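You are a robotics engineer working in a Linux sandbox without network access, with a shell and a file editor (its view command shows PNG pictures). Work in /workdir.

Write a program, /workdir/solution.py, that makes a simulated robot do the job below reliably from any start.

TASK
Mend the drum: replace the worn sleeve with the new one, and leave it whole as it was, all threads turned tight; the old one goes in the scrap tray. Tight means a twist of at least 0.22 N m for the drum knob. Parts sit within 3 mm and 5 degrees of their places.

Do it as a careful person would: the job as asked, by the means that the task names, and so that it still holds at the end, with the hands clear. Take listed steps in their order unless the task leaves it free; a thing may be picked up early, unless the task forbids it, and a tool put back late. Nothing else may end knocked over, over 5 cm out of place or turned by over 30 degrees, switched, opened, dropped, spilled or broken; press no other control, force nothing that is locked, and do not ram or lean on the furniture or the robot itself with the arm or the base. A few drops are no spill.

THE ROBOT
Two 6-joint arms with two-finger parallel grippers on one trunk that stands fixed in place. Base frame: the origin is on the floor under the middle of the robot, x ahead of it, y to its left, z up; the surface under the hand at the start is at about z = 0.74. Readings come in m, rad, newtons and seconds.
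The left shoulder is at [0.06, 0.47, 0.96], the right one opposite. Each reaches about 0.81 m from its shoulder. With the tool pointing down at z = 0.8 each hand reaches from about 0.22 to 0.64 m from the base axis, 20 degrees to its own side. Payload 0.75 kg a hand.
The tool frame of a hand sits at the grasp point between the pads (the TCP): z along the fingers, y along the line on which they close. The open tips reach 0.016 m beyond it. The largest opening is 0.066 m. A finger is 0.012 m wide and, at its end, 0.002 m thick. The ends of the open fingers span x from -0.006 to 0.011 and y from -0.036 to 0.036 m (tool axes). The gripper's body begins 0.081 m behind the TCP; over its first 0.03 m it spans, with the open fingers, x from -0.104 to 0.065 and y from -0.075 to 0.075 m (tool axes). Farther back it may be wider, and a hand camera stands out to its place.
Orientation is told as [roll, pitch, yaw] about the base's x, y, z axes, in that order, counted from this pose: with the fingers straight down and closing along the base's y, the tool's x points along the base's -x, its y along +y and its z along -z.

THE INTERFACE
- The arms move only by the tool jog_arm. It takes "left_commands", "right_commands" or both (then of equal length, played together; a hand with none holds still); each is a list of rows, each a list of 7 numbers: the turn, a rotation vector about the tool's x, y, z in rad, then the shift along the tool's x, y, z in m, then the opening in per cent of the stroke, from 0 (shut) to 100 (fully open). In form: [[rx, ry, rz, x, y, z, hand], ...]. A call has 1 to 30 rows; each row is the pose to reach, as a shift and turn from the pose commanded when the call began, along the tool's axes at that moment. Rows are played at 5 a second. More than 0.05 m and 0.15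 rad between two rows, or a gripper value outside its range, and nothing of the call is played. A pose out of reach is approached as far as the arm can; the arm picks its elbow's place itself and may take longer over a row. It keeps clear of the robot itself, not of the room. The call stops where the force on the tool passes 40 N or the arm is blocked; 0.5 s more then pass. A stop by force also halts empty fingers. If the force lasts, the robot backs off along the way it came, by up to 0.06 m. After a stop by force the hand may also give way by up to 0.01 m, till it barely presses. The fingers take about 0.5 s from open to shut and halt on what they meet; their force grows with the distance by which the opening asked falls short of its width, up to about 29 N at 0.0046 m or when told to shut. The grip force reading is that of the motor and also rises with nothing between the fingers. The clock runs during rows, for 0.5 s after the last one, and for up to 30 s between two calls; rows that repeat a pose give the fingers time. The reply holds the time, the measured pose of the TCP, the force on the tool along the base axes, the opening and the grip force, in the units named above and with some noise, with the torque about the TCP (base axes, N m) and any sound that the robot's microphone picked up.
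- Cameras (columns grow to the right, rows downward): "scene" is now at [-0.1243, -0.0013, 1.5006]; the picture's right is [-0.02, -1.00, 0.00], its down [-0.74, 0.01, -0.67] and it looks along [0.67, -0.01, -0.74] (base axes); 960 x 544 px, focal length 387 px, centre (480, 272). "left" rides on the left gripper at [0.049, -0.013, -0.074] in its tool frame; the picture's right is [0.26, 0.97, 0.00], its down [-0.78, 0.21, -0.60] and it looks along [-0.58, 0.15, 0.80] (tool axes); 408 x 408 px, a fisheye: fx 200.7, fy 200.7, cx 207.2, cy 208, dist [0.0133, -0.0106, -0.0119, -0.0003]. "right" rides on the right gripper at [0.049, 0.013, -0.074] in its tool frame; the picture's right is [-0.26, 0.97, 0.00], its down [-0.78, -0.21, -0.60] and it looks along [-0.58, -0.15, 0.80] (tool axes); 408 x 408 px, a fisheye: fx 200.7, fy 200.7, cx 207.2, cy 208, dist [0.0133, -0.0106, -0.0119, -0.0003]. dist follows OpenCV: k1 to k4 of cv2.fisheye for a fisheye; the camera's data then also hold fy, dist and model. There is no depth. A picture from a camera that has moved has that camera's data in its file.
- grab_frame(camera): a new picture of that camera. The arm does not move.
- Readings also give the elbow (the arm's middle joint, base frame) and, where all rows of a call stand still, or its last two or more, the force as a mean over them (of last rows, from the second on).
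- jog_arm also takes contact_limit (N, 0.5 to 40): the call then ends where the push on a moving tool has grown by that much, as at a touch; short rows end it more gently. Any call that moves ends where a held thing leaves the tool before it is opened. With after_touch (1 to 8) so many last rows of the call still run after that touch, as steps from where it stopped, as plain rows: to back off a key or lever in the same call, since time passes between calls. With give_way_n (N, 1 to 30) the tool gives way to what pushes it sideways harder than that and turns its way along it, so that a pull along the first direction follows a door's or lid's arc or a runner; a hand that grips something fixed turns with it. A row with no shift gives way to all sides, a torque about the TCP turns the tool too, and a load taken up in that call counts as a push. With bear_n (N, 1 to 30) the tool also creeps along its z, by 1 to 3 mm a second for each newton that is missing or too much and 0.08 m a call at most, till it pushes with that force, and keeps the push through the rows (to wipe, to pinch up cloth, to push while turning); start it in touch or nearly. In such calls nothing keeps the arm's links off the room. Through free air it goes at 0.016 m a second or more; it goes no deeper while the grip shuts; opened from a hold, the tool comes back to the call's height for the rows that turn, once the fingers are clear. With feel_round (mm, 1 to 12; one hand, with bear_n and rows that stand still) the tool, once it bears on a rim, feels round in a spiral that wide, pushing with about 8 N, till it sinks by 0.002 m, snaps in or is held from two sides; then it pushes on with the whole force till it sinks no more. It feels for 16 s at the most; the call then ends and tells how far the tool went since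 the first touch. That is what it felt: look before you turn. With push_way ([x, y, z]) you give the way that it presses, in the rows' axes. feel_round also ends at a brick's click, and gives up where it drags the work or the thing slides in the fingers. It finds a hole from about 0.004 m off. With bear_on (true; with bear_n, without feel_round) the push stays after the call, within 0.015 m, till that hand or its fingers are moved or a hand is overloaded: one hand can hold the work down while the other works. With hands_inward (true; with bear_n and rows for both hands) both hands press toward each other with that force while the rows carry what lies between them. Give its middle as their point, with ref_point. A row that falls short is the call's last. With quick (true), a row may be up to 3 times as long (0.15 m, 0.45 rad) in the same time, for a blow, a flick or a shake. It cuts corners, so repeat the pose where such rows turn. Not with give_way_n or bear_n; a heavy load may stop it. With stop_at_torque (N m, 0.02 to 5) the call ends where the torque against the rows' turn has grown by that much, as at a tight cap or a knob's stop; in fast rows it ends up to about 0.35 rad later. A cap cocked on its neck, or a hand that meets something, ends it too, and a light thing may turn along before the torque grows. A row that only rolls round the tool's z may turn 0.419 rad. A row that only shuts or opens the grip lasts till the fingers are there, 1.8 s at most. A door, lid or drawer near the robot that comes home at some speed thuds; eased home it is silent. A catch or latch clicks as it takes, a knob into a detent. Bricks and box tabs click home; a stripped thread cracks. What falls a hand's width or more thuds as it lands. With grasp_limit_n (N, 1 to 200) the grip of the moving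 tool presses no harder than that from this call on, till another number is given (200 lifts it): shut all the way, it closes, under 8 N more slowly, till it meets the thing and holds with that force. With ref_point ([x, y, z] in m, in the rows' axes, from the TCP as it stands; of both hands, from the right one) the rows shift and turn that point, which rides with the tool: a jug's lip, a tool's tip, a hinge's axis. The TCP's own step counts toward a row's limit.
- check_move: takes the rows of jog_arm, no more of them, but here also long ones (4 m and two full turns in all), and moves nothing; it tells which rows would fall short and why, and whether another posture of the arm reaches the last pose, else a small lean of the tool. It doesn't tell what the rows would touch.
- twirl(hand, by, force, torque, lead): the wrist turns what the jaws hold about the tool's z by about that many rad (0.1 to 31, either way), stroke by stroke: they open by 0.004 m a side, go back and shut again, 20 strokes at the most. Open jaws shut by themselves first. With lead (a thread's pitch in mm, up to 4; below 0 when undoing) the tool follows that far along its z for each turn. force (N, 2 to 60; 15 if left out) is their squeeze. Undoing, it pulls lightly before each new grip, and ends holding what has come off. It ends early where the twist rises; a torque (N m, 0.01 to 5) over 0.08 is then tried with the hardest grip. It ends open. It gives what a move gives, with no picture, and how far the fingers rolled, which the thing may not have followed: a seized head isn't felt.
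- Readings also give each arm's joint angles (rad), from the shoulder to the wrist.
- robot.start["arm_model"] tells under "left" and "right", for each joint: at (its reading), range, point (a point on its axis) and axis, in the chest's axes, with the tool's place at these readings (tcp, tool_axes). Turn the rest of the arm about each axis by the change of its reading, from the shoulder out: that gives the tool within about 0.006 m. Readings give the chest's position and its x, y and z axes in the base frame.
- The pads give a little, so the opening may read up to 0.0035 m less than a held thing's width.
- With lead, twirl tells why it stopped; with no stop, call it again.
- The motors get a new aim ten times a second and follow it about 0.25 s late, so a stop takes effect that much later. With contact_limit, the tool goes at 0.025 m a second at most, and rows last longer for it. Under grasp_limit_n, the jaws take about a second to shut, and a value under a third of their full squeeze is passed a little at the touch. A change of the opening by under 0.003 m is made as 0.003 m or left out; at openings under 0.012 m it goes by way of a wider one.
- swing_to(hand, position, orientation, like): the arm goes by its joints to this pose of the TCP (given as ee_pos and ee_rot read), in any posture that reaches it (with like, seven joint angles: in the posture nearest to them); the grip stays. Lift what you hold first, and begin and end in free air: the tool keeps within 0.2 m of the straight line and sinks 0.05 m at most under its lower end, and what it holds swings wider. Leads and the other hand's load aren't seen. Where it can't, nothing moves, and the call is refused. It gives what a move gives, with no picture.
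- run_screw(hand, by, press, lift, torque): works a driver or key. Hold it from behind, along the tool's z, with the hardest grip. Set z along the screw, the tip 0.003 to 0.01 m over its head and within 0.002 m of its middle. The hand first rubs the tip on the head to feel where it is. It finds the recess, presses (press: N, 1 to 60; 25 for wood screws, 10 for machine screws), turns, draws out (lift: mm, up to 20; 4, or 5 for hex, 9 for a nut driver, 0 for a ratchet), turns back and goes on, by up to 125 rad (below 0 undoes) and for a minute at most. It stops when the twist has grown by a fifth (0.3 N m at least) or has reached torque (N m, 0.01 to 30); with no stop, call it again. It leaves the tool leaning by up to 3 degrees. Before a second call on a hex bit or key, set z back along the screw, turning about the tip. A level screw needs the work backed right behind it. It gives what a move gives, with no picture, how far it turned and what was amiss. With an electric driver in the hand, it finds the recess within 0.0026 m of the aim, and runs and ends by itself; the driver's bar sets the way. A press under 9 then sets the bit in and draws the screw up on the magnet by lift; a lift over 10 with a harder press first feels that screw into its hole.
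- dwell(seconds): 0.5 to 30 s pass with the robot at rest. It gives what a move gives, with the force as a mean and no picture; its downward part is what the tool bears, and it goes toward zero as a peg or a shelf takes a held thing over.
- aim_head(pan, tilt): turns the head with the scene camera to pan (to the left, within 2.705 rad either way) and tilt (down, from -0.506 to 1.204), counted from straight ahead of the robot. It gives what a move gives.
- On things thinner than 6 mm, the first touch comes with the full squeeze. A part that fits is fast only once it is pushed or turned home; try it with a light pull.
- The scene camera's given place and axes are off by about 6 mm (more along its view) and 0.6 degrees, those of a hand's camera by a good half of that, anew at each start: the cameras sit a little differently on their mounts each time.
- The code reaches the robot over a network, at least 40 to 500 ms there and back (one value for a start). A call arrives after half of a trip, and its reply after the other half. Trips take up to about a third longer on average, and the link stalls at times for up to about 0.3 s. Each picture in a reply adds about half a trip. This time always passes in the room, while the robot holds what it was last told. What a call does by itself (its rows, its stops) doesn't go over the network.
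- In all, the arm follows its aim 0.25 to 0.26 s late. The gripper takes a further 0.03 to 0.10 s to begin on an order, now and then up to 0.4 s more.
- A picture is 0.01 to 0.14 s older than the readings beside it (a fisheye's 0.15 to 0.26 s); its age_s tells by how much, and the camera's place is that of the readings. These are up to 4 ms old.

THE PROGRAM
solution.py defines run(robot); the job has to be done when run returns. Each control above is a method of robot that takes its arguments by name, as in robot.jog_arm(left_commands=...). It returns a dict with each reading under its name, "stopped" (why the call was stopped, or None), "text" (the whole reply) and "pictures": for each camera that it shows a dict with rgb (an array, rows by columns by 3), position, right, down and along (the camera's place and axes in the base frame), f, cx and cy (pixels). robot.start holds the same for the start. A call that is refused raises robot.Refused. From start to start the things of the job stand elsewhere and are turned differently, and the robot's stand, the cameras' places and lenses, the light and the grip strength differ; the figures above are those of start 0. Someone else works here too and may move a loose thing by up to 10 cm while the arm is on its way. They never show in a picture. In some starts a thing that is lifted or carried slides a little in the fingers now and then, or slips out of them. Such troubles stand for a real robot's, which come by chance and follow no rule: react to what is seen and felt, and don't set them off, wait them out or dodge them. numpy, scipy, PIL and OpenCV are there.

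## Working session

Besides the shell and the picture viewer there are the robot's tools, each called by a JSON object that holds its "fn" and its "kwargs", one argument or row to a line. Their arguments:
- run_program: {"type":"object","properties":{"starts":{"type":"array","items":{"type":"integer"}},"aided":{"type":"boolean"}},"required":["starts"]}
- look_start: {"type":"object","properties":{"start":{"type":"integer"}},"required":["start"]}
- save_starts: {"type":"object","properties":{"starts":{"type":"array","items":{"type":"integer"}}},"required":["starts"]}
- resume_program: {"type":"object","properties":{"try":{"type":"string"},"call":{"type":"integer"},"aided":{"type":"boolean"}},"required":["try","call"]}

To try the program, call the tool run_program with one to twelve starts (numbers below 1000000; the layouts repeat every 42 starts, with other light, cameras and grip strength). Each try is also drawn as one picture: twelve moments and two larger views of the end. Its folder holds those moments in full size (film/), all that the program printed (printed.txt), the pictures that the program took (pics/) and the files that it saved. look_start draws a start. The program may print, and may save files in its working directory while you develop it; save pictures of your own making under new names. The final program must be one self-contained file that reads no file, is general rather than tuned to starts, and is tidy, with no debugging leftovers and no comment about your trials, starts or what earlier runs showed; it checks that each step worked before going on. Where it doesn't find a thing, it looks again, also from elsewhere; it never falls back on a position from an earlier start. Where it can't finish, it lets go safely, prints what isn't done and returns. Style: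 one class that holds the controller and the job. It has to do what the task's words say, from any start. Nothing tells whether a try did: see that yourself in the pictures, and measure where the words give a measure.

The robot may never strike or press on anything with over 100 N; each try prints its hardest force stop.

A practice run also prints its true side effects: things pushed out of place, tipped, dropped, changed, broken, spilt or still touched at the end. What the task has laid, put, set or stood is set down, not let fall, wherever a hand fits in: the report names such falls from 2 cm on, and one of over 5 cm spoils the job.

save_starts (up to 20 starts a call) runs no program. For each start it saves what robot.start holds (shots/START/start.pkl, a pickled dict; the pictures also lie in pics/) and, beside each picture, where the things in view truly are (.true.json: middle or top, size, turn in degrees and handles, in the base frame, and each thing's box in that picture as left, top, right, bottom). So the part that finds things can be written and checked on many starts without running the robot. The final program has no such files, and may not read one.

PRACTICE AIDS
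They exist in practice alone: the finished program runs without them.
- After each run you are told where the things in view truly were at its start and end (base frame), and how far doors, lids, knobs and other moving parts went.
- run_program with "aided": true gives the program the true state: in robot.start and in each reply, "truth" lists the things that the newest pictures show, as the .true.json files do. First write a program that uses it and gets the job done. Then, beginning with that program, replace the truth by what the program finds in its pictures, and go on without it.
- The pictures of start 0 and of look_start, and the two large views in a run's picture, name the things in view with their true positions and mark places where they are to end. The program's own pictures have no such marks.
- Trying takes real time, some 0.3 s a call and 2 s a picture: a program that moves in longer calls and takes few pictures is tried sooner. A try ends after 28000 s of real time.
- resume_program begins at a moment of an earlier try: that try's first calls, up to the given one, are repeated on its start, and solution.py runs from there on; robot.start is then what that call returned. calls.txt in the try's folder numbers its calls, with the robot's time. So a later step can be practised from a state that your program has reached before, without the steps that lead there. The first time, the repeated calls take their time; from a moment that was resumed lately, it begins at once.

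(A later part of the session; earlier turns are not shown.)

```bash
cd /workdir && wc -l src/* && cat src/0_head.py src/1_kin.py src/2_motion.py
```

```text
  210 src/0_head.py
   94 src/1_kin.py
  130 src/2_motion.py
  277 src/3_vision.py
  192 src/4_plan.py
  382 src/5_job.py
   46 src/9_dev.py
 1331 total
"""Replace the worn sleeve of a sanding drum that stands on its setting post."""
from types import SimpleNamespace as Bag

import cv2
import numpy as np
from scipy.spatial.transform import Rotation

UP = np.array([0.0, 0.0, 1.0])
FLAT = np.array([1.0, 1.0, 0.0])
DOWN = np.diag([-1.0, 1.0, -1.0])       # the tool's axes with the fingers straight down
JOINTS = [0, 1, 3, 4, 5, 6]             # the readings that belong to real joints
STROKE = 0.066
TABLE_Z = 0.74
MAT_Z = 0.75
MAT_HALF = np.array([0.1627, 0.338])
TRAVEL_Z = MAT_Z + 0.19                 # from here on a held part clears the post
SPINDLE_Z = MAT_Z + 0.132
CLEAR_Z = SPINDLE_Z + 0.012
TRAY_HALF = np.array([0.06, 0.05])
TRAY_FLOOR = 0.004
PITCH = 0.0015
TIGHT = 0.47                            # the twist to read, in N m: the 0.22 asked for, the wrist's friction and a margin
EASY = 0.004                            # the margin of reach and of room that is sought
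LEANS = (0.0, 0.15, 0.3, 0.45, 0.6, 0.75, 0.9)
RIGHTING_LEANS = (-0.3, 0.45, -0.45, 0.6, -0.15, 0.3, -0.6, 0.15)

# Points on the open fingers, their rail, the bracket ahead of it and the camera behind it, in the tool's frame.
HAND = np.array([[0.003 + edge * x, side * y, z] for side in (-1, 1) for edge in (-1, 1)
                 for x, y, z in ((0.007, 0.036, 0.016), (0.014, 0.047, -0.01), (0.022, 0.06, -0.04))]
                + [[x, y, -0.079] for x in (-0.036, 0.0, 0.036) for y in np.linspace(-0.075, 0.075, 9)]
                + [[x, y, z] for x, z in ((-0.104, -0.095), (-0.082, -0.09), (-0.06, -0.09), (0.05, -0.07), (0.068, -0.075))
                   for y in (-0.025, 0.0, 0.025)])

# Middle and half range of each colour as (ln R/G, ln B/G, ln G), counted from the mat's colour, and whether it glares.
TINTS = {
    "mat": (0.0, 0.0, -0.2, 0.08, 0.08, 0.9, 0),
    "grey": (0.1, 0.13, 0.1, 0.08, 0.07, 0.8, 1),
    "alloy": (0.12, 0.11, 0.35, 0.08, 0.07, 0.55, 1),
    "dark": (0.14, 0.09, -0.75, 0.09, 0.09, 0.7, 0),
    "yellow": (0.24, -0.46, 0.1, 0.28, 0.4, 1.1, 1),
    "red": (0.72, -0.1, -0.9, 0.36, 0.2, 1.4, 0),
    "blue": (-0.19, 0.42, -0.6, 0.2, 0.2, 1.3, 0),
    "tan": (0.24, -0.12, -0.4, 0.12, 0.14, 0.8, 0),
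}
GLARE = np.float32([0, 0, 3])           # stands for the colour of what is too bright for the camera


def turn(vector):
    return Rotation.from_rotvec(vector).as_matrix()


def turn_of(matrix):
    return Rotation.from_matrix(matrix).as_rotvec()


def unit(v):
    return v / (np.linalg.norm(v, axis=-1, keepdims=True) + 1e-12)


def size(v):
    return np.linalg.norm(v, axis=-1)


def lean_of(up):
    """The tool's lean at which this direction in its frame points up."""
    return np.arctan2(-up[0], -up[2])


def apart(a, b):
    return size((a - b) * FLAT)


def margin(box, half, points):
    """How far points lie inside a rectangle."""
    return (half - np.abs((points - box.p) @ box.R[:, :2])).min(-1)


def wrap(angle, period=2 * np.pi):
    return (angle + period / 2) % period - period / 2


def grid(*ticks):
    return np.stack(np.meshgrid(*ticks), -1).reshape(-1, len(ticks))


def ring(radius, z, count=48, lobes=0.0):
    angle = np.arange(count) * 2 * np.pi / count
    radius = radius + lobes * np.cos(6 * angle)
    return np.c_[radius * np.cos(angle), radius * np.sin(angle), np.full(count, z)]


def oblong(half, z, step):
    corners = np.c_[np.array([[1, 1], [-1, 1], [-1, -1], [1, -1], [1, 1]]) * half, np.full(5, z)]
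    return np.vstack([np.linspace(a, b, int(size(b - a) / step), endpoint=False) for a, b in zip(corners, corners[1:])])


def rim(points, face, tint):
    """Edge points round a loop; face is 1 for a top edge, -1 for a bottom edge, 0 if it is always seen."""
    along = unit(np.roll(points, -1, 0) - np.roll(points, 1, 0))
    return np.c_[points, along, np.cross(along, UP), np.tile(np.r_[face * UP, TINTS[tint]], (len(points), 1))]


def flank(points, heights, tint):
    """Edge points on a wall, seen where the wall turns out of sight."""
    out = np.cross(unit(np.roll(points, -1, 0) - points), UP)
    rest = np.c_[0 * out + UP, out, np.roll(out, 1, 0), np.tile(TINTS[tint], (len(points), 1))]
    return np.vstack([np.c_[points + UP * z, rest] for z in heights])


def outline(*edges):
    points, along, wall, face, tint = np.split(np.vstack(edges), [3, 6, 9, 12], 1)
    return Bag(points=points, along=along, wall=wall, face=face, tint=tint)


def likeness(tint, colours):
    middle, span, glares = np.split(np.float32(tint), [3, 6], -1)
    near = 1 / (1 + np.square(np.square((colours - middle) / span)).sum(-1))
    return np.where(colours[..., 2] == GLARE[2], glares[..., 0], near)


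def make_thing(name, radius, upright, *toppled, seat=None, **figures):
    """A thing and the ways in which it can lie. Each way tells its shape about its middle, and:

    half: the middle's height; period: the turn that repeats it; pinch: how far over the middle the pads take it;
    width: their opening then; tilt: its turn away from upright; righting: the turn that tips it back;
    tipped: how much higher its middle is after that.
    Of a part of the drum, seat is the middle's height on the post, rest that to which it slides by itself,
    and entry that where it first meets the post.
    Its place is "post", "mat", "tray", "hand", "lost", or "astray" if it has been found again.
    """
    upright = dict(dict(tilt=0.0, righting=0.0, tipped=0.0, period=0.0), **upright)
    return Bag(name=name, radius=radius, lies=[upright] + [dict(upright, **lie) for lie in toppled], **upright,
               seat=seat, **figures, p=UP * (seat or upright["half"]), R=np.eye(3), place="mat")


def turns_of(thing):
    """Turns about the vertical that cover all the looks of a thing, lying as it does."""
    yaws = np.arange(0, max(thing.period - 0.1, 0.1), max(np.pi / 12, thing.period / 16))
    return [turn(UP * yaw) @ turn([thing.tilt, 0, 0]) for yaw in yaws]


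def make_post():
    return make_thing("post", 0.062, dict(
        half=0.01, edges=outline(rim(ring(0.0618, 0.0, 72), 0, "grey")),
        patches=[(ring(0.057, 0.001, 24), "grey"), (ring(0.018, 0.1, 12), "dark")]))


def make_tray():
    return make_thing("scrap tray", size(TRAY_HALF), dict(
        half=0.014, period=np.pi, edges=outline(rim(oblong(TRAY_HALF, 0.014, 0.006), 0, "grey")),
        patches=[(np.vstack([oblong(TRAY_HALF - 0.004, 0.014, 0.014), ring(0.02, 0.014, 8)]), "grey")]))


def make_knob():
    star, hub = ring(0.0187, 0.0, 72, 0.0023), ring(0.011, 0.0, 36)
    upright = dict(half=0.0115, period=np.pi / 3, pinch=0.001, width=0.0353,
                   edges=outline(rim(star + UP * 0.0115, 1, "dark"), rim(star, -1, "dark"),
                                 rim(ring(0.0076, 0.0127, 36), 0, "yellow")),
                   patches=[(ring(0.017, 0.01, 24, 0.0023), "dark"), (ring(0.004, 0.0127, 6), "yellow")])
    toppled = dict(width=0.04, pinch=-0.003,
                   edges=outline(rim(star + UP * 0.0055, 1, "dark"), rim(star - UP * 0.007, -1, "dark"),
                                 rim(hub - UP * 0.0175, -1, "dark"), flank(star, (-0.004, -0.001, 0.002), "dark"),
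                                 flank(hub, (-0.016, -0.014, -0.012), "dark")),
                   patches=[(np.vstack([ring(0.017, z, 12, 0.0023) for z in (-0.005, 0.004)]
                                       + [ring(radius, -0.016, 8) for radius in (0.005, 0.009)]), "dark")])
    return make_thing("knob", 0.021, upright,
                      dict(tilt=0.75, righting=0.7, half=0.016, tipped=-0.004, period=2 * np.pi, width=0.039),
                      dict(toppled, tilt=np.pi / 2, righting=0.85, half=0.018, tipped=0.003, period=2 * np.pi),
                      dict(toppled, tilt=np.pi, righting=1.35, half=0.0055, tipped=0.015, pinch=0.002, width=0.0353),
                      seat=0.1305, rest=0.139, entry=0.1435, squeeze=200)


def make_flange():
    return make_thing("flange", 0.027, dict(
        half=0.005, pinch=0.0025, width=0.0525,
        edges=outline(rim(ring(0.0271, 0.005), 0, "alloy"), rim(ring(0.0065, 0.005, 16)[::-1], 0, "alloy")),
        patches=[(np.vstack([ring(0.0245, 0.005, 20), ring(0.014, 0.005, 8)]), "alloy")]),
        seat=0.114, rest=0.114, entry=0.137, squeeze=200)


def make_sleeve(name, tint, seat):
    outer = [rim(ring(0.0258, face * 0.019), face, tint) for face in (1, -1)]
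    inner = [rim(ring(0.0239, face * 0.019, 36)[::-1], face, tint) for face in (1, -1)]
    upright = dict(half=0.019, pinch=0.002, width=0.049, edges=outline(*outer, *inner),
                   patches=[(np.vstack([ring(0.024, z, 14) for z in (-0.017, 0, 0.017)]), tint)])
    lying = dict(tilt=np.pi / 2, righting=0.85, half=0.0258, tipped=0.0055, period=np.pi, pinch=-0.004,
                 edges=outline(*outer, flank(ring(0.0258, 0.0, 24), np.linspace(-0.015, 0.015, 9), tint)))
    return make_thing(name, 0.0255, upright, lying, seat=seat, rest=seat, entry=0.128, squeeze=15)


class DrumMender:
    """The controller and the job. Places are kept in a frame that is tied to the green mat."""

    def __init__(self, robot):
        self.robot = robot
        self.arms = [self.make_arm(name) for name in ("left", "right")]
        self.take(robot.start)
        for arm in self.arms:
            arm.aim = arm.q - self.slack(arm, arm.q)[0]
        self.mat = make_thing("mat", size(MAT_HALF), dict(
            half=0.0, period=np.pi, edges=outline(rim(oblong(MAT_HALF, 0.0, 0.011), 0, "mat"))))
        self.post, self.tray, self.knob, self.flange = make_post(), make_tray(), make_knob(), make_flange()
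        self.blue = make_sleeve("blue sleeve", "blue", 0.089)
        self.worn = make_sleeve("worn sleeve", "tan", 0.051)
        self.new = make_sleeve("new sleeve", "red", 0.051)
        self.things = [self.post, self.tray, self.knob, self.flange, self.blue, self.worn, self.new]
        for thing in (self.knob, self.flange, self.blue, self.worn):
            thing.place = "post"
        self.fitter = None              # the arm that works at the post

    # ------------------------------------------------------------------ the arms' model

    def make_arm(self, name):
        model = self.robot.start["arm_model"][name]
        chest = np.array(self.robot.start["chest position"])
        points, tcp = np.array(model["point"])[JOINTS] + chest, np.array(model["tcp"]) + chest
        spread = np.r_[[0.012] * 3, 0.005, 0.005, 0.02, [0.02] * 3, [0.05] * 3, 0.03, 0.03, 0.005, 0.005]
        bones = size(points[2] - points[1]), size(points[4] - points[2])
        return Bag(name=name, at=np.array(model["at"])[JOINTS], limits=np.array(model["range"])[JOINTS],
                   points=points, axes=unit(np.array(model["axis"])[JOINTS]), tcp=tcp,
                   tool=turn(turn_of(np.array(model["tool_axes"]).T)), hand=size(tcp - points[4]),
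                   bones=bones, bias=np.zeros(len(spread)), doubt=np.diag(spread ** 2), play=np.zeros(6),
                   opening=100.0, load=None, parked=False)

    @staticmethod
    def forward(arm, q):
        """The tool's place and axes, the Jacobian and the joints' places."""
        R, t, axes, points = np.eye(3), np.zeros(3), [], []
        for Q, axis, point in zip(turn(arm.axes * (q - arm.at)[:, None]), arm.axes, arm.points):
            axes.append(R @ axis)
            points.append(R @ point + t)
            R, t = R @ Q, t + R @ (point - Q @ point)
        p = R @ arm.tcp + t
        return p, R @ arm.tool, np.c_[np.cross(axes, p - np.array(points)), axes].T, points

    def inverse(self, arm, p, R, q):
        for _ in range(40):
            p0, R0, J, _ = self.forward(arm, q)
            miss = np.r_[p - p0, turn_of(R @ R0.T)]
            if np.abs(miss).max() < 2e-5:
                break
            step = np.linalg.solve(J.T @ J + 1e-5 * np.eye(6), J.T @ miss)
            q = np.clip(q + step * min(1.0, 0.3 / np.abs(step).max()), *arm.limits.T)
        return q

    def levers(self, arm, q):
        """How far the hand's weight hangs out from the shoulder and from the elbow."""
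        p, _, _, points = self.forward(arm, q)
        return size(((p + points[4]) / 2 - points[1:3]) * FLAT)

    @staticmethod
    def stand_basis(p):
        basis = np.eye(6)
        basis[:3, 3:] = np.cross(np.eye(3), p - [0.4, 0.1, MAT_Z]).T
        return basis

    def error_basis(self, arm, q):
        """How offsets of the stand, the joints and the hand, and the arm's sag move the tool from where it is read."""
        p, R, J, _ = self.forward(arm, q)
        return np.c_[self.stand_basis(p), J, J[:, 1:3] * self.levers(arm, q), np.r_[np.zeros((3, 2)), R[:, :2]]]

    def slack(self, arm, q):
        """Middle and half width of the band in which friction lets each joint rest off its aim."""
        lever = self.levers(arm, q)[0]
        return (np.array([0, 0.051 * lever, 0.006, 0, 0.001, 0]),
                np.array([0.004, 0.045 * lever, 0.007, 0.003, 0.004, 0.003]))

    def pose(self, arm):
        """Where the tool truly is."""
        error = self.error_basis(arm, arm.q) @ arm.bias + arm.play
        return arm.read[0] + error[:3], turn(error[3:]) @ arm.read[1]

    def joints_for(self, arm, p, R, q):
        for _ in range(2):
            error = self.error_basis(arm, q) @ arm.bias + arm.play
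            read = p - error[:3], turn(-error[3:]) @ R
            stretch = read[0] - arm.hand * read[1][:, 2] - arm.points[1]
            q = self.inverse(arm, read[0] - unit(stretch) * max(size(stretch) - sum(arm.bones) + 0.002, 0), read[1], q)
        return q

    def overreach(self, arm, p, R):
        """By how much a pose lies beyond easy reach. In a nearly straight arm, friction reads as a large force."""
        shoulder = arm.points[1] + self.stand_basis(arm.points[1])[:3] @ arm.bias[:6]
        return size(p - arm.hand * R[:, 2] - shoulder) - sum(arm.bones) + 0.033

    @staticmethod
    def wrist_bend(arm, p, R):
        """The angle by which the tool hangs down from the forearm. A nearly straight wrist can't be steered."""
        way, (upper, fore) = p - arm.hand * R[:, 2] - arm.points[1], arm.bones
        dip = np.arccos(np.clip((way @ way + fore ** 2 - upper ** 2) / (2 * size(way) * fore), -1, 1))
        axis = unit(np.cross(UP, way))
        forearm = turn(dip * axis) @ unit(way)
        return np.arccos(forearm @ R[:, 2]) * np.sign(np.cross(forearm, R[:, 2]) @ axis)

    def take(self, reply):
        for arm in self.arms:
            arm.read = (np.array(reply[arm.name + "_ee_pos"]),
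                        Rotation.from_euler("xyz", reply[arm.name + "_ee_rot"]).as_matrix() @ DOWN)
            q = np.array(reply[arm.name + "_joint angles"])[JOINTS]
            arm.q = np.clip(self.inverse(arm, *arm.read, q), q - 0.003, q + 0.003)
            arm.width = reply[arm.name + "_width"]
            arm.push = reply[arm.name + "_wrist_force"][2]
            arm.twist = reply[arm.name + "_torque"][2]

    # ------------------------------------------------------------------ motion

    def play(self, arm, rows, aims, **options):
        """Play rows, which stand for these joint aims; False if they were stopped."""
        rows = [[*map(float, row), arm.opening] for row in rows]
        try:
            reply = self.robot.jog_arm(**{arm.name + "_commands": rows}, **options)
        except self.robot.Refused as refusal:
            raise LookupError(f"a move was refused: {refusal}") from None
        self.take(reply)
        if not reply["stopped"]:
            arm.aim = aims[-1]
        elif "measured" in reply["stopped"]:
            arm.aim = arm.q
        else:
            way = np.vstack([np.linspace(a, b, 100) for a, b in zip([arm.aim, *aims], aims)])
            arm.aim = way[size(way + self.slack(arm, arm.q)[0] - arm.q).argmin()]
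        self.heard(arm, reply)  #DEV
        if arm.load and ("left the tool" in (reply["stopped"] or "") or arm.width < arm.load.width - 0.012):
            thing, arm.load = arm.load, None
            thing.p, thing.place = self.pose(arm)[0], "lost"
            raise LookupError(f"the {thing.name} slipped out of the fingers")
        return not reply["stopped"]

    def send(self, arm, aims, **options):
        p0, R0 = self.forward(arm, arm.aim)[:2]
        poses = [self.forward(arm, aim)[:2] for aim in aims]
        return self.play(arm, [np.r_[turn_of(R0.T @ R), R0.T @ (p - p0)] for p, R in poses], aims, **options)

    def follow(self, arm, poses, free=True, **options):
        """Go through true poses. Each joint is aimed ahead by its sag and its friction."""
        q = arm.q
        lead = arm.aim + self.slack(arm, q)[0] - q
        aims, run = [arm.aim], np.zeros(6)
        for p, R in poses:
            last, q = q, self.joints_for(arm, p, R, q)
            sag, band = self.slack(arm, q)
            run = np.where(run * (q - last) >= 0, run, 0) + q - last
            wanted = np.where(np.abs(run) > 0.001, np.sign(run) * band, np.clip(lead, -band, band))
            lead = lead + np.clip(wanted - lead, -0.03, 0.03)
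            if np.abs(wanted - lead).max() > 1e-6:
                aims.append(last + lead - sag)
                lead = lead + np.clip(wanted - lead, -0.03, 0.03)
            (p0, R0), (p1, R1) = (self.forward(arm, aim)[:2] for aim in (aims[-1], q + lead - sag))
            count = int(max(size(p1 - p0) / 0.048, size(turn_of(R1 @ R0.T)) / 0.145)) + 1
            aims += list(np.linspace(aims[-1], q + lead - sag, count + 1)[1:])
        for first in range(1, len(aims), 24):
            if not self.send(arm, aims[first:first + 24], **options):
                return False
        if free:
            arm.aim = np.where(np.abs(run) > 0.001, (arm.aim + arm.q + lead - sag) / 2, arm.aim)
        return True

    @staticmethod
    def line(start, end, step):
        shift, spin = end[0] - start[0], turn_of(end[1] @ start[1].T)
        count = int(max(size(shift) / step, size(spin) / 0.09)) + 1
        return [(start[0] + shift * k, turn(spin * k) @ start[1]) for k in np.arange(1, count + 1) / count]

    def move(self, arm, p, R, step=0.01, **options):
        return self.follow(arm, self.line(self.pose(arm), (p, R), step), **options)

    def nudge(self, arm, rise):
        """Pull up or press down from where the tool is; returns how far it rose."""
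        p, R = self.pose(arm)
        self.move(arm, p + UP * rise, R, step=0.004, free=False)
        return self.pose(arm)[0][2] - p[2]

    def settle(self, arm, p, R, within=0.001):
        for _ in range(5):
            miss = self.pose(arm)[0] - p
            if size(miss[:2]) < within and abs(miss[2]) < 0.0015 and size(turn_of(R @ self.pose(arm)[1].T)) < 0.02:
                break
            self.move(arm, p, R)
        if size(self.pose(arm)[0] - p) > 0.006:
            raise LookupError("the hand did not get to its place")

    def travel(self, arm, p, R):
        """Go to a pose, or as near as the arm reaches, passing over everything on the mat."""
        self.make_way(arm)
        arm.parked = False
        self.fly(arm, p, R)

    def fly(self, arm, p, R):
        def in_reach(p, R):
            while self.overreach(arm, p, R) > 0:
                p = p - 0.002 * unit((p - arm.points[1]) * FLAT)
            return p, R

        for _ in range(3):
            p0, R0 = self.pose(arm)
            stops = [(p, R)]
            if apart(in_reach(p, R)[0], p0) > 0.025 or size(turn_of(R @ R0.T)) > 0.4:
                a, b = (np.maximum(end, [-1, -1, TRAVEL_Z]) for end in (p0, p))
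                roll = (self.roll_of(arm, p0, R0) + self.roll_of(arm, p, R)) / 2
                halfway = self.attitude(arm, (a + b) / 2, roll, (lean_of(R0[2]) + lean_of(R[2])) / 2)
                stops = [(a, R0), ((a + b) / 2, halfway), (b, R), (p, R)]
            poses = [(p0, R0)]
            for stop in stops:
                poses += self.line(poses[-1], in_reach(*stop), 0.025)
            if self.follow(arm, poses[1:]):
                return
        raise RuntimeError(f"the {arm.name} arm is blocked")

    def make_way(self, but=None):
        """Park the arms at the sides."""
        for arm in self.arms:
            if arm is not but and not arm.parked:
                p = arm.points[1] + [0.27, 0, 0.12]
                self.fly(arm, p, self.attitude(arm, p))
                arm.parked = True

    def grip(self, arm, width, **options):
        arm.opening = float(np.clip(100 * width / STROKE, 0, 100))
        self.play(arm, [np.zeros(6)], [arm.aim], **options)

    def release(self, arm, width=STROKE):
        arm.load = None
        self.grip(arm, width)

    @staticmethod
    def attitude(arm, p, roll=0.0, lean=0.0):
        """The tool pointing down at p, rolled from the way out from the shoulder and leaning away from its camera."""
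        x, y, _ = p - arm.points[1]
        return turn(UP * (np.arctan2(y, x) + roll)) @ turn([0, -lean, 0]) @ DOWN

    def roll_of(self, arm, p, R):
        x, y, _ = R[:, 1] @ self.attitude(arm, p)
        return np.arctan2(x, y)
```

```bash
cd /workdir && cat src/3_vision.py
```

```text
    # ------------------------------------------------------------------ pictures

    def snap(self, camera):
        """Take a picture after a pause: it is older than its readings, and must not show the last move."""
        self.take(self.robot.dwell(seconds=0.5))
        pic = self.robot.grab_frame(camera=camera)["pictures"][camera]
        return Bag(rgb=cv2.GaussianBlur(np.float32(pic["rgb"]) / 255, (0, 0), 0.6), p=np.array(pic["position"]),
                   R=turn(turn_of(np.array([pic["right"], pic["down"], pic["along"]]).T)),
                   f=pic["f"], centre=np.array([pic["cx"], pic["cy"]]), mat_colour=np.zeros(3, np.float32),
                   dist=np.r_[pic["dist"][::-1], 1] if "dist" in pic else None, fingers=[])

    @staticmethod
    def project(view, points, eye=None):
        p, R = eye or (view.p, view.R)
        x, y, z = np.moveaxis((points - p) @ R, -1, 0)
        if view.dist is None:
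            scale = view.f / np.maximum(z, 1e-3)
        else:
            r = np.hypot(x, y) + 1e-12
            angle = np.arctan2(r, z)
            scale = view.f * angle * np.polyval(view.dist, np.minimum(angle, 1.25) ** 2) / r
        return np.stack([x * scale, y * scale], -1) + view.centre

    @staticmethod
    def sample(view, uv):
        sheet = np.resize(np.float32(uv), (uv.size // 2000 + 1, 1000, 2))
        rgb = cv2.remap(view.rgb, sheet, None, cv2.INTER_LINEAR)
        return rgb.reshape(-1, 3)[:uv.size // 2].reshape(*uv.shape[:-1], 3)

    @staticmethod
    def colours(view, rgb):
        colours = np.log(rgb + 0.02) @ np.float32([[1, 0, 0], [-1, -1, 1], [0, 1, 0]]) - view.mat_colour
        return np.where((rgb.max(-1, keepdims=True) > 0.96) & (rgb.min(-1, keepdims=True) > 0.72), GLARE, colours)

    def colours_at(self, view, points):
        return self.colours(view, self.sample(view, self.project(view, points)))

    @staticmethod
    def is_green(colours):
        red, blue, light = np.moveaxis(colours, -1, 0)
        return (red + blue < -0.11) & (red < 0.03) & (blue < 0.12) & (light < -0.2) & (light > -2)

    def match(self, view, points, tint):
        return likeness(TINTS[tint], self.colours_at(view, points)).mean(-1)

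    def fit(self, view, edges, eye_for, spread, reaches, weigh, start=0.0):
        """Lay edges on the picture. eye_for(x) is the camera's pose in their frame, spread the doubt about x.

        Each round seeks, up to its reach in pixels, the steps in colour that weigh(inside, outside) favours.
        """
        prior = np.linalg.inv(spread) if np.ndim(spread) == 2 else np.diag(np.asarray(spread) ** -2.0)
        x, each = np.zeros(len(prior)) + start, np.arange(len(edges.points))
        for reach in reaches:
            eye = eye_for(x)
            uv, ahead, beyond = (self.project(view, edges.points + 1e-4 * way, eye)
                                 for way in (0, edges.along, edges.wall + edges.face))
            normals = unit(ahead - uv) @ [[0, 1], [-1, 0]]
            normals *= np.sign((normals * (beyond - uv)).sum(1))[:, None]
            sight = eye[0] - edges.points
            shown = (edges.wall * sight).sum(1) * (edges.face * sight).sum(1) <= 0
            shown &= unit(-sight) @ eye[1][:, 2] > 0.5

            t = np.arange(-reach - 2.5, reach + 2.51, 0.5)
            strip = self.sample(view, uv[:, None] + t[:, None] * normals[:, None])
            jump, colours = size(strip[:, 6:-4] - strip[:, 4:-6]), self.colours(view, strip)
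            peak = np.pad((jump[:, 1:-1] >= jump[:, :-2]) & (jump[:, 1:-1] >= jump[:, 2:]), ((0, 0), (1, 1)))
            score = jump * peak * weigh(colours[:, :-10], colours[:, 10:])
            best = np.clip(score.argmax(1), 1, jump.shape[1] - 2)
            a, b, c = (jump[each, best + k] for k in (-1, 0, 1))
            found = shown & (score[each, best] > 0.008)
            offsets = np.where(found, t[best + 5] + 0.25 * (a - c) / np.minimum(a - 2 * b + c, -1e-6), 0)

            J = np.array([((self.project(view, edges.points, eye_for(x + nudge)) - uv) * normals).sum(1)
                          for nudge in np.eye(len(x)) * 1e-5]).T / 1e-5
            step = np.zeros(len(x))
            for scale in np.maximum(reach * np.array([0.6, 0.4, 0.25, 0.15, 0.15]), 0.4):
                weight = found / (1 + ((J @ step - offsets) / scale) ** 2) / 0.7 ** 2
                info = J.T @ (J * weight[:, None]) + prior
                step = np.linalg.solve(info, J.T @ (weight * offsets) - prior @ x)
            x = x + step
        good = found & (np.abs(J @ step - offsets) < 1.0)
        self.last_fit = Bag(uv=uv[shown], hit=(uv + offsets[:, None] * normals)[good])  #DEV
        return Bag(x=x, doubt=np.linalg.inv(info), count=good.sum(), quality=good.sum() / max(shown.sum(), 0.3 * len(shown)))

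    def calibrate_mount(self, arm):
        """Find how the camera sits on the hand from the outline of the open fingers."""
        view = self.snap(arm.name)
        p, R = arm.read[1].T @ (view.p - arm.read[0]), arm.read[1].T @ view.R
        finger = np.array([[13.8, 13.4, -10], [8.5, 2.3, 16], [8.4, 0, 16], [-1, 0, 16], [-17.7, 4.6, -30]]) / 1000
        stretches = (0, np.linspace(0, 0.85, 14)), (2, np.linspace(0.25, 0.75, 5)), (3, np.linspace(0.08, 1, 16))
        points, along = [], []
        for side in (-1, 1):
            corners = (finger + [0, arm.width / 2, 0]) * [1, side, 1]
            for k, shares in stretches:
                points += [corners[k] + share * (corners[k + 1] - corners[k]) for share in shares]
                along += [side * unit(corners[k + 1] - corners[k])] * len(shares)
        points, along = np.array(points), np.array(along)
        edges = Bag(points=points, along=along, wall=unit(np.cross(along, p - points)), face=0 * along)

        def eye_for(x):
            return p + x[:3], turn(x[3:]) @ R

        result = self.fit(view, edges, eye_for, [0.003] * 3 + [0.006] * 3, (18, 14, 10, 7, 4, 3), lambda inside, outside: (
            (inside[..., 2] < np.minimum(-0.65, outside[..., 2] - 0.15)) * (1 - 0.8 * self.is_green(inside))))
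        arm.mount = eye_for(result.x)
        self.note("mount", result.x * 1e3, result.quality)  #DEV
        return result.quality > 0.7

    def learn_mat_colour(self, view):
        spots = grid(np.linspace(-0.9, 0.9, 14), np.linspace(-0.9, 0.9, 28)) * MAT_HALF @ self.mat.R[:, :2].T
        colours = self.colours_at(view, self.mat.p + spots)
        green = self.is_green(colours)
        if green.sum() < 12:
            raise LookupError("the mat is out of sight")
        view.mat_colour = np.median(colours[green], 0)

    def fit_mat(self, view, camera_for, spread):
        """Correct the camera's pose, camera_for(x), by the mat's rim; x is a shift and a turn."""
        def eye_for(x):
            p, R = camera_for(x)
            return (p - self.mat.p) @ self.mat.R, self.mat.R.T @ R

        def is_rim(inside, outside):
            return (likeness(TINTS["mat"], inside) > 0.4) & (outside[..., 2] > inside[..., 2] + 0.2)

        def rim_share(x):
            view.p, view.R = camera_for(x)
            return is_rim(self.colours_at(view, inner), self.colours_at(view, outer)).mean()

        def fit_from(start):
            p = camera_for(start)[0]
            sight = unit(border - p)
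            clear = np.all([size(np.cross(sight, thing.p - p)) > thing.radius + 0.02 for thing in self.things], 0)
            return self.fit(view, self.mat.edges, eye_for, spread, (10, 6, 4, 3),
                            lambda inside, outside: clear[:, None] & is_rim(inside, outside), start)

        inner, border, outer = (self.mat.p + (self.mat.edges.points + shift * self.mat.edges.wall) @ self.mat.R.T
                                for shift in (-0.012, 0, 0.012))
        starts = [np.zeros(6)]
        view.p, view.R = camera_for(starts[0])
        self.learn_mat_colour(view)
        if np.diag(spread)[3:].max() > 0.015 ** 2:
            starts = sorted(grid(*[[0]] * 3, *[np.linspace(-0.125, 0.125, 11)] * 3), key=rim_share)[-10:]
        result = max(map(fit_from, starts), key=lambda result: result.count)
        view.p, view.R = camera_for(result.x)
        view.fit = result  #DEV
        return result

    def look(self, arm):
        """A picture from the hand. What the mat's rim tells of the hand's true pose goes into the arm's model."""
        view = self.snap(arm.name)
        basis = self.error_basis(arm, arm.q)
        expected = basis @ arm.bias
        spread = basis @ arm.doubt @ basis.T + np.diag(np.r_[[0.0007] * 3, [0.003] * 3] ** 2)

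        def camera_for(x):
            R = turn((expected + x)[3:]) @ arm.read[1]
            return arm.read[0] + (expected + x)[:3] + R @ arm.mount[0], R @ arm.mount[1]

        result = self.fit_mat(view, camera_for, spread)
        gain = arm.doubt @ basis.T @ np.linalg.inv(spread)
        arm.bias = arm.bias + gain @ result.x
        arm.doubt = arm.doubt - gain @ (spread - result.doubt) @ gain.T
        arm.play = expected + result.x - basis @ arm.bias
        p, R = self.pose(arm)
        view.arm, view.fingers = arm, [(p + R @ [0, side * (arm.width / 2 + 0.7 * radius), z], radius) for side in (-1, 1)
                                       for z, radius in ((0.006, 0.008), (-0.012, 0.016), (-0.036, 0.026), (-0.06, 0.032))]
        return view

    def plumb(self, arm):
        """The knob sits right over the post's foot: a lean just seen between them is an error of the arm's model."""
        basis = self.error_basis(arm, arm.q)
        miss = (arm.play[3:] + np.cross(unit(self.knob.p - self.post.p), UP))[:2]
        tilt = basis[3:5]
        gain = arm.doubt @ tilt.T @ np.linalg.inv(tilt @ arm.doubt @ tilt.T + 0.005 ** 2 * np.eye(2))
        arm.bias, arm.doubt = arm.bias + gain @ miss, arm.doubt - gain @ tilt @ arm.doubt
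        arm.play = arm.play - basis @ gain @ miss

    def survey(self):
        """A picture from the head."""
        view = self.snap("scene")
        p, R = view.p, view.R
        self.fit_mat(view, lambda x: (p + x[:3], turn(x[3:]) @ R), np.diag(np.repeat([0.008, 0.012], 3) ** 2))
        return view

    def find_mat(self, pan, tilt):
        """Find the mat by its far edge and its ends, as the robot's stand may hide the near edge."""
        self.take(self.robot.aim_head(pan=pan, tilt=tilt))
        view = self.snap("scene")
        xs, ys = np.arange(0.05, 0.85, 0.002), np.arange(-0.75, 0.75, 0.002)
        spots = grid(xs, ys, [MAT_Z]).reshape(len(ys), len(xs), 3)
        green = self.is_green(cv2.blur(self.colours_at(view, spots), (3, 3)))
        _, labels = cv2.connectedComponents(cv2.morphologyEx(np.uint8(green), cv2.MORPH_OPEN, np.ones((4, 4))))
        if not labels.any():
            return False
        patch = spots[labels == np.bincount(labels[labels > 0]).argmax()]
        R = min((turn(UP * yaw) for yaw in np.arange(-0.5, 0.5, 0.005)), key=lambda R: np.ptp(patch @ R[:, 1]))
        if abs(np.ptp(patch @ R[:, 1]) - 2 * MAT_HALF[1]) > 0.04:
            return False
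        p = R @ ((patch @ R).max(0) - np.r_[MAT_HALF, 0])
        fit = self.refine(view, self.mat, p, R, [0.02, 0.02, 0, 0, 0, 0.05], weigh=lambda inside, outside: (
            self.is_green(inside) & (outside[..., 2] > inside[..., 2] + 0.25)))
        self.mat.p, self.mat.R = fit.p, fit.R
        return True

    def resting(self, thing, spots):
        """Where the thing's middle is if it rests at these spots."""
        ground = np.where(margin(self.mat, MAT_HALF, spots) > 0, MAT_Z, TABLE_Z)
        if thing.seat:
            off = apart(spots, self.post.p)
            ground = np.select([off < 0.025, off < self.post.radius, margin(self.tray, TRAY_HALF, spots) > 0],
                               MAT_Z + np.array([thing.entry - thing.half, self.post.half, TRAY_FLOOR]), ground)
        return spots * FLAT + np.multiply.outer(ground + thing.half, UP)

    def search(self, view, thing, spots, R):
        """How well the picture suits the thing at each of these spots: its colours there, and others around it."""
        middles, patches = spots[:, None], thing.patches
        if thing.name == "post":
            patches = patches + [(points + UP * (part.seat - thing.half), tint)
                                 for part in self.things if part.place == "post" for points, tint in part.patches]
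        scores = [self.match(view, middles + points @ R.T, tint) for points, tint in patches]
        sight = unit(middles - view.p)
        across = unit(np.cross(sight, view.R[:, 0]))
        halo = ring(np.hypot(thing.radius, thing.lies[0]["half"]) + 0.007, 0, 16)
        halo = middles + halo[:, :1] * across + halo[:, 1:2] * np.cross(sight, across)
        score = np.exp(np.log(np.add(scores, 0.05)).mean(0)) * (1 - 0.8 * self.match(view, halo, patches[0][1]))
        if thing.name in ("knob", "flange"):
            lookalikes = [(self.on_post(height), 0.02) for height in (0.01, 0.035, 0.06, 0.09, 0.115)]
            lookalikes += [(self.tray.p, 0.06)] + view.fingers * (thing.name == "knob")
            score *= 1 - 0.5 * np.any([size(np.cross(sight[:, 0], p - view.p)) < reach for p, reach in lookalikes], 0)
        elif thing.name == "scrap tray":
            score *= apart(spots, self.post.p) > 0.09
        return score * np.clip(1 + 20 * margin(self.mat, MAT_HALF, spots), 0.8 if thing.seat else 0.2, 1)

    def refine(self, view, thing, p, R, spread, reaches=(8, 4, 2.5), weigh=None):
        """Fit the thing's edges near a pose; spread is the doubt about its shift and turn."""
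        def eye_for(x):
            axes = turn(x[3:]) @ R
            return (view.p - p - x[:3]) @ axes, axes.T @ view.R

        def by_tint(inside, outside):
            tint = thing.edges.tint[:, None]
            return (likeness(tint, inside) > 0.25) * (1.2 - likeness(tint, outside))

        spread = np.maximum(np.multiply(spread, [1] * 5 + [thing.period > 0]), 1e-5)
        result = self.fit(view, thing.edges, eye_for, spread, reaches, weigh or by_tint)
        return Bag(p=p + result.x[:3], R=turn(result.x[3:]) @ R, quality=result.quality, lie={})

    def candidates(self, view, thing, spots, spread):
        """Fits of the thing, lying as it does, from the best of these spots and of its turns."""
        turns, spots = turns_of(thing), self.resting(thing, spots)
        scores = np.array([self.search(view, thing, spots, R) for R in turns])
        for _ in range(3 + len(turns)):
            k, spot = np.unravel_index(scores.argmax(), scores.shape)
            if scores[k, spot] < 0.2:
                return
            scores[k, size(spots - spots[spot]) < thing.radius] = 0
            fit = self.refine(view, thing, spots[spot], turns[k], spread)
            fit.score = self.search(view, thing, fit.p[None], fit.R)[0]
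            sight = view.p - fit.p
            fit.p = fit.p + sight / sight[2] * max(spots[spot, 2] - 0.002 - fit.p[2], 0)
            if min(fit.quality, fit.score) > 0.2 and abs(np.arccos(np.clip(fit.R[2, 2], -1, 1)) - thing.tilt) < 0.38:
                yield fit

    def detect(self, view, thing, around, span):
        """The best fit of the thing within span of a place, or None. A part that has fallen may lie in any way."""
        step, fallen = min(thing.radius / 6, 0.005), bool(thing.seat) and thing.place in ("lost", "astray")
        ticks = np.arange(-int(span / step), int(span / step) + 1) * step
        spots = self.resting(thing, around + grid(ticks, ticks, [0]))
        rough = self.match(view, spots[:, None] + ring(0.7 * thing.radius, 0, 10), thing.patches[0][1])
        spots = spots[np.argsort(rough + 0.3 * (margin(self.mat, MAT_HALF, spots) > -0.03) * (rough > 0.2))[-3000:]]
        spread = [step, step, 0.003, 0.06 * fallen, 0.06 * fallen, 0.15]
        fits = [Bag(**dict(vars(fit), lie=lie)) for lie in thing.lies[:None if fallen else 1]
                for fit in self.candidates(view, Bag(**dict(vars(thing), **lie)), spots, spread)]
        self.all_fits = fits  #DEV
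        return max(fits, key=lambda fit: fit.quality + fit.score + 0.1 * (fit.lie["tilt"] == thing.tilt), default=None)
```

```bash
cd /workdir && cat src/4_plan.py
```

```text
    # ------------------------------------------------------------------ keeping track of the things

    def on_post(self, height):
        return self.post.p + UP * (height - self.post.half)

    def height(self, p):
        return (p - self.on_post(0))[2]

    def record(self, thing, fit):
        if thing is self.post:
            for part in self.things:
                if part.place == "post":
                    part.p = fit.p + UP * (self.height(part.p) - thing.half)
        vars(thing).update(fit.lie, p=fit.p, R=fit.R)

    def best_fit(self, view, thing, poses, spread):
        return max((self.refine(view, thing, p, R, spread, (12, 8, 4, 2.5)) for p, R in poses), key=lambda fit: fit.quality)

    def locate(self, view, thing):
        """Bring the place of a thing up to date; it may have been moved."""
        if thing.place == "post":
            self.locate(view, self.post)
            if thing is not self.knob:
                return
            fit = self.best_fit(view, thing, [(thing.p, R) for R in turns_of(thing)], [0.003] * 3 + [0, 0, 0.15])
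        else:
            fit = self.refine(view, thing, self.resting(thing, thing.p), thing.R, [0.004, 0.004, 0.002, 0, 0, 0.1])
            if thing is not self.post or fit.quality < 0.55:
                fit = self.detect(view, thing, thing.p, 0.13) or fit
        self.seen(view, thing, fit)  #DEV
        if fit.quality < (0.25 if thing.place == "astray" else 0.4):
            thing.place = "lost"
            raise LookupError(f"the {thing.name} is not where it was")
        self.record(thing, fit)
        if thing.place == "post" and fit.quality > 0.7 and self.height(thing.p) < thing.rest - 0.002:
            self.plumb(view.arm)

    def glance(self):
        """Note with the head's camera what plainly stands elsewhere on the mat."""
        view = self.survey()
        for thing in self.things:
            if thing.place == "mat" and self.search(view, thing, thing.p[None], thing.R)[0] < 0.3:
                fit = self.detect(view, thing, thing.p, 0.13)
                if fit and min(fit.quality, fit.score) > 0.55:
                    self.record(thing, fit)
                    self.seen(view, thing, fit)  #DEV

    def look_at(self, p):
        """A slanting view of a place from the nearer hand."""
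        arm = self.nearer_arm(p)
        stand = p * FLAT - 0.1 * unit((p - arm.points[1]) * FLAT) + UP * TRAVEL_Z
        self.travel(arm, stand, self.attitude(arm, stand))
        return self.look(arm)

    def find_on_post(self, thing):
        """Look whether the part is round the core or the spindle, and how high."""
        view = self.look_at(self.post.p)
        self.locate(view, self.post)
        poses = [(self.on_post(height), R) for height in np.arange(thing.seat, thing.entry, 0.008) for R in turns_of(thing)]
        fit = self.best_fit(view, thing, poses, [0.001, 0.001, 0.005, 0, 0, 0.15])
        self.seen(view, thing, fit); self.note("ONPOST", thing.name, self.height(fit.p) - thing.rest, apart(fit.p, self.post.p), fit.quality)  #DEV
        height = self.height(fit.p)
        if fit.quality > (0.45 if thing is self.knob else 0.25) and height > thing.seat - 0.005:
            thing.p = self.on_post(height if thing is self.knob or height > thing.rest + 0.007 else thing.rest)
            thing.R, thing.place = fit.R, "post"
        return thing.place == "post"

    def find(self, thing):
        """Seek a lost thing: on the post, where the head's camera suggests, where it was, and all over the mat."""
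        vars(thing).update(thing.lies[0])
        if thing.seat and apart(thing.p, self.post.p) < 0.08 and self.find_on_post(thing):
            return
        self.make_way()
        hint = self.detect(self.survey(), thing, self.mat.p, 0.45)
        sweep = self.mat.p + grid([-0.06, 0.14], [-0.28, 0, 0.28], [0]) @ self.mat.R.T
        best, merit = None, 1.05
        for p in [(hint or thing).p, thing.p, *sweep[np.argsort(size(sweep - thing.p))]]:
            if merit < 1.25 and margin(self.mat, MAT_HALF, p) > -0.15:
                view = self.look_at(p)
                fit = self.detect(view, thing, p, 0.15)
                if fit: self.seen(view, thing, fit); self.note("FIND", p, fit.score, fit.lie["tilt"])  #DEV
                if fit and fit.score > 0.5 and fit.score + fit.quality > merit:
                    best, merit = fit, fit.score + fit.quality
        if not best:
            raise RuntimeError(f"the {thing.name} is nowhere to be seen")
        self.record(thing, best)
        in_tray = thing is self.worn and margin(self.tray, TRAY_HALF, thing.p) > 0.018
        thing.place = "tray" if in_tray else "astray" if thing.seat else "mat"

    def gauge(self, arm, view):
        """Measure how the held part sits in the fingers; it may have slid down."""
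        thing, (p, R) = arm.load, self.pose(arm)
        poses = [(p + R @ thing.held[0] - UP * slide, R @ thing.held[1]) for slide in (0, 0.006, 0.012)]
        fit = self.best_fit(view, thing, poses, [0.004] * 3 + [0.04] * 3)
        if fit.quality > 0.45:
            thing.held = R.T @ (fit.p - p), R.T @ fit.R
        thing.p = p + R @ thing.held[0]
        self.seen(view, thing, fit)  #DEV

    # ------------------------------------------------------------------ planning

    def nearer_arm(self, p):
        return min(self.arms, key=lambda arm: size(arm.points[1] - p) - 0.03 * (arm is self.fitter))

    @staticmethod
    def grasp_point(thing, p, R):
        pad = np.array([0.0 if thing.period else 0.002, 0, 0.01])
        return p + UP * (thing.pinch + 0.006 * size(R[:2, 2])) - R @ pad

    def room_for(self, points, but, at_post=False):
        """The least gap between each of these points and the robot's stand, the drum and the things but one."""
        gaps = [np.maximum(points[:, 0] - 0.18, points[:, 2] - 0.835)]
        if not at_post:
            gaps += [np.maximum(apart(points, self.post.p) - radius, points[:, 2] - top)
                     for radius, top in ((0.028, SPINDLE_Z - 0.013), (0.012, SPINDLE_Z))]
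        for thing in self.things:
            if thing.place not in ("post", "hand") and thing is not but:
                aside = apart(points, thing.p) - thing.radius
                if thing is self.tray:
                    aside = np.abs(margin(thing, TRAY_HALF, points))
                gaps.append(np.maximum(aside, points[:, 2] - thing.p[2] - thing.half))
        return np.min(gaps, 0)

    def approach(self, arm, thing, p, lean, taking=False, least=-0.009):
        """Tool axes with which the arm can leave the thing at p or take it from there, or None.

        They have an easy margin of reach and of room if any have, and else the best there is, down to the least.
        """
        at_post = apart(p, self.post.p) < 0.03
        lift = max(CLEAR_Z + thing.half - p[2], 0) if at_post else 0.045
        rolls, best = np.linspace(-2.55, 2.55, 35), None
        if taking and thing.period:
            facing = thing.R @ turn(UP * np.sign(lean * thing.tilt) * np.pi / 2)
            rolls = wrap(self.roll_of(arm, p, facing), thing.period) + np.arange(-2, 3) * thing.period
        for roll in sorted(rolls[np.abs(rolls) < 2.7], key=abs):
            R = self.attitude(arm, p, roll, lean)
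            tcp = self.grasp_point(thing, p, R)
            spare = min(-self.overreach(arm, tcp, R), -self.overreach(arm, tcp + UP * lift, R),
                        (self.wrist_bend(arm, tcp, R) - 0.25) / 10,
                        self.room_for(tcp + HAND @ R.T, thing, at_post).min() - 0.006)
            if spare > EASY:
                return R
            if spare > least:
                best, least = R, spare + 0.0005
        return best

    def free_spot(self, thing, near, ways):
        """The nearest place on the mat with room for the thing that all these arms and leans serve, or None."""
        spots = grid(*[np.arange(0.04 - half, half - 0.039, 0.02) for half in MAT_HALF], [thing.half + thing.tipped])
        spots = self.mat.p + spots @ self.mat.R.T
        room = np.minimum(self.room_for(spots, thing), apart(spots, self.post.p) - 0.075)
        spots, cramped = spots[room > 0.042], room[room > 0.042] < 0.06
        for spot in spots[np.argsort(apart(spots, near) + cramped)]:
            if (all(self.overreach(arm, spot, self.attitude(arm, spot, 0, max(lean, 0))) < -0.015 for arm, lean in ways)
                    and all(self.approach(arm, thing, spot, lean, least=EASY) is not None for arm, lean in ways)):
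                return spot
        return None

    def target(self, thing, goal):
        return self.resting(thing, self.tray.p) if goal == "tray" else self.on_post(thing.seat)

    def ways(self, thing, p, leans, taking=False):
        """The arms and leans that serve for the thing at p, the best first. Only one arm works at the post."""
        arms = sorted(self.arms, key=lambda arm: arm is not self.fitter)[:1 if apart(p, self.post.p) < 0.03 else 2]
        for least in (EASY, -0.001, -0.006):
            ways = [(arm, lean) for lean in leans for arm in arms
                    if self.approach(arm, thing, p, lean, taking, least) is not None]
            if ways:
                return ways
        raise RuntimeError(f"there is no way within reach for the {thing.name}")

    def plan(self, thing, goal):
        """The arm and lean for the thing's next trip, and the spot on the mat where that ends, if it does."""
        if thing.tilt:
            near = self.mat.p
            trips = [((arm, lean), [(arm, lean - np.sign(lean) * thing.righting)])
                     for arm, lean in self.ways(thing, thing.p, RIGHTING_LEANS, True)]
        else:
            near = self.post.p + [-0.03, 0.12 * np.sign(self.fitter.points[1][1]), 0]
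            takers, bringers = self.ways(thing, thing.p, LEANS, True), self.ways(thing, self.target(thing, goal), LEANS)
            bringers = [way for way in bringers if way[1] <= max(bringers[0][1], 0.5 if goal == "tray" else 0.35)]
            pairs = sorted(((a, b) for a in takers for b in bringers), key=lambda pair: pair[0][1] + pair[1][1])
            for (arm, lean), (other, its_lean) in pairs:
                if goal != "mat" and arm is other and lean == its_lean:
                    return arm, lean, None
            trips = [(pair[0], pair) for pair in pairs]
        for taker, ways in trips:
            spot = self.free_spot(thing, near, ways)
            if spot is not None:
                return *taker, spot
        raise RuntimeError(f"there is no room to hand the {thing.name} on")
```

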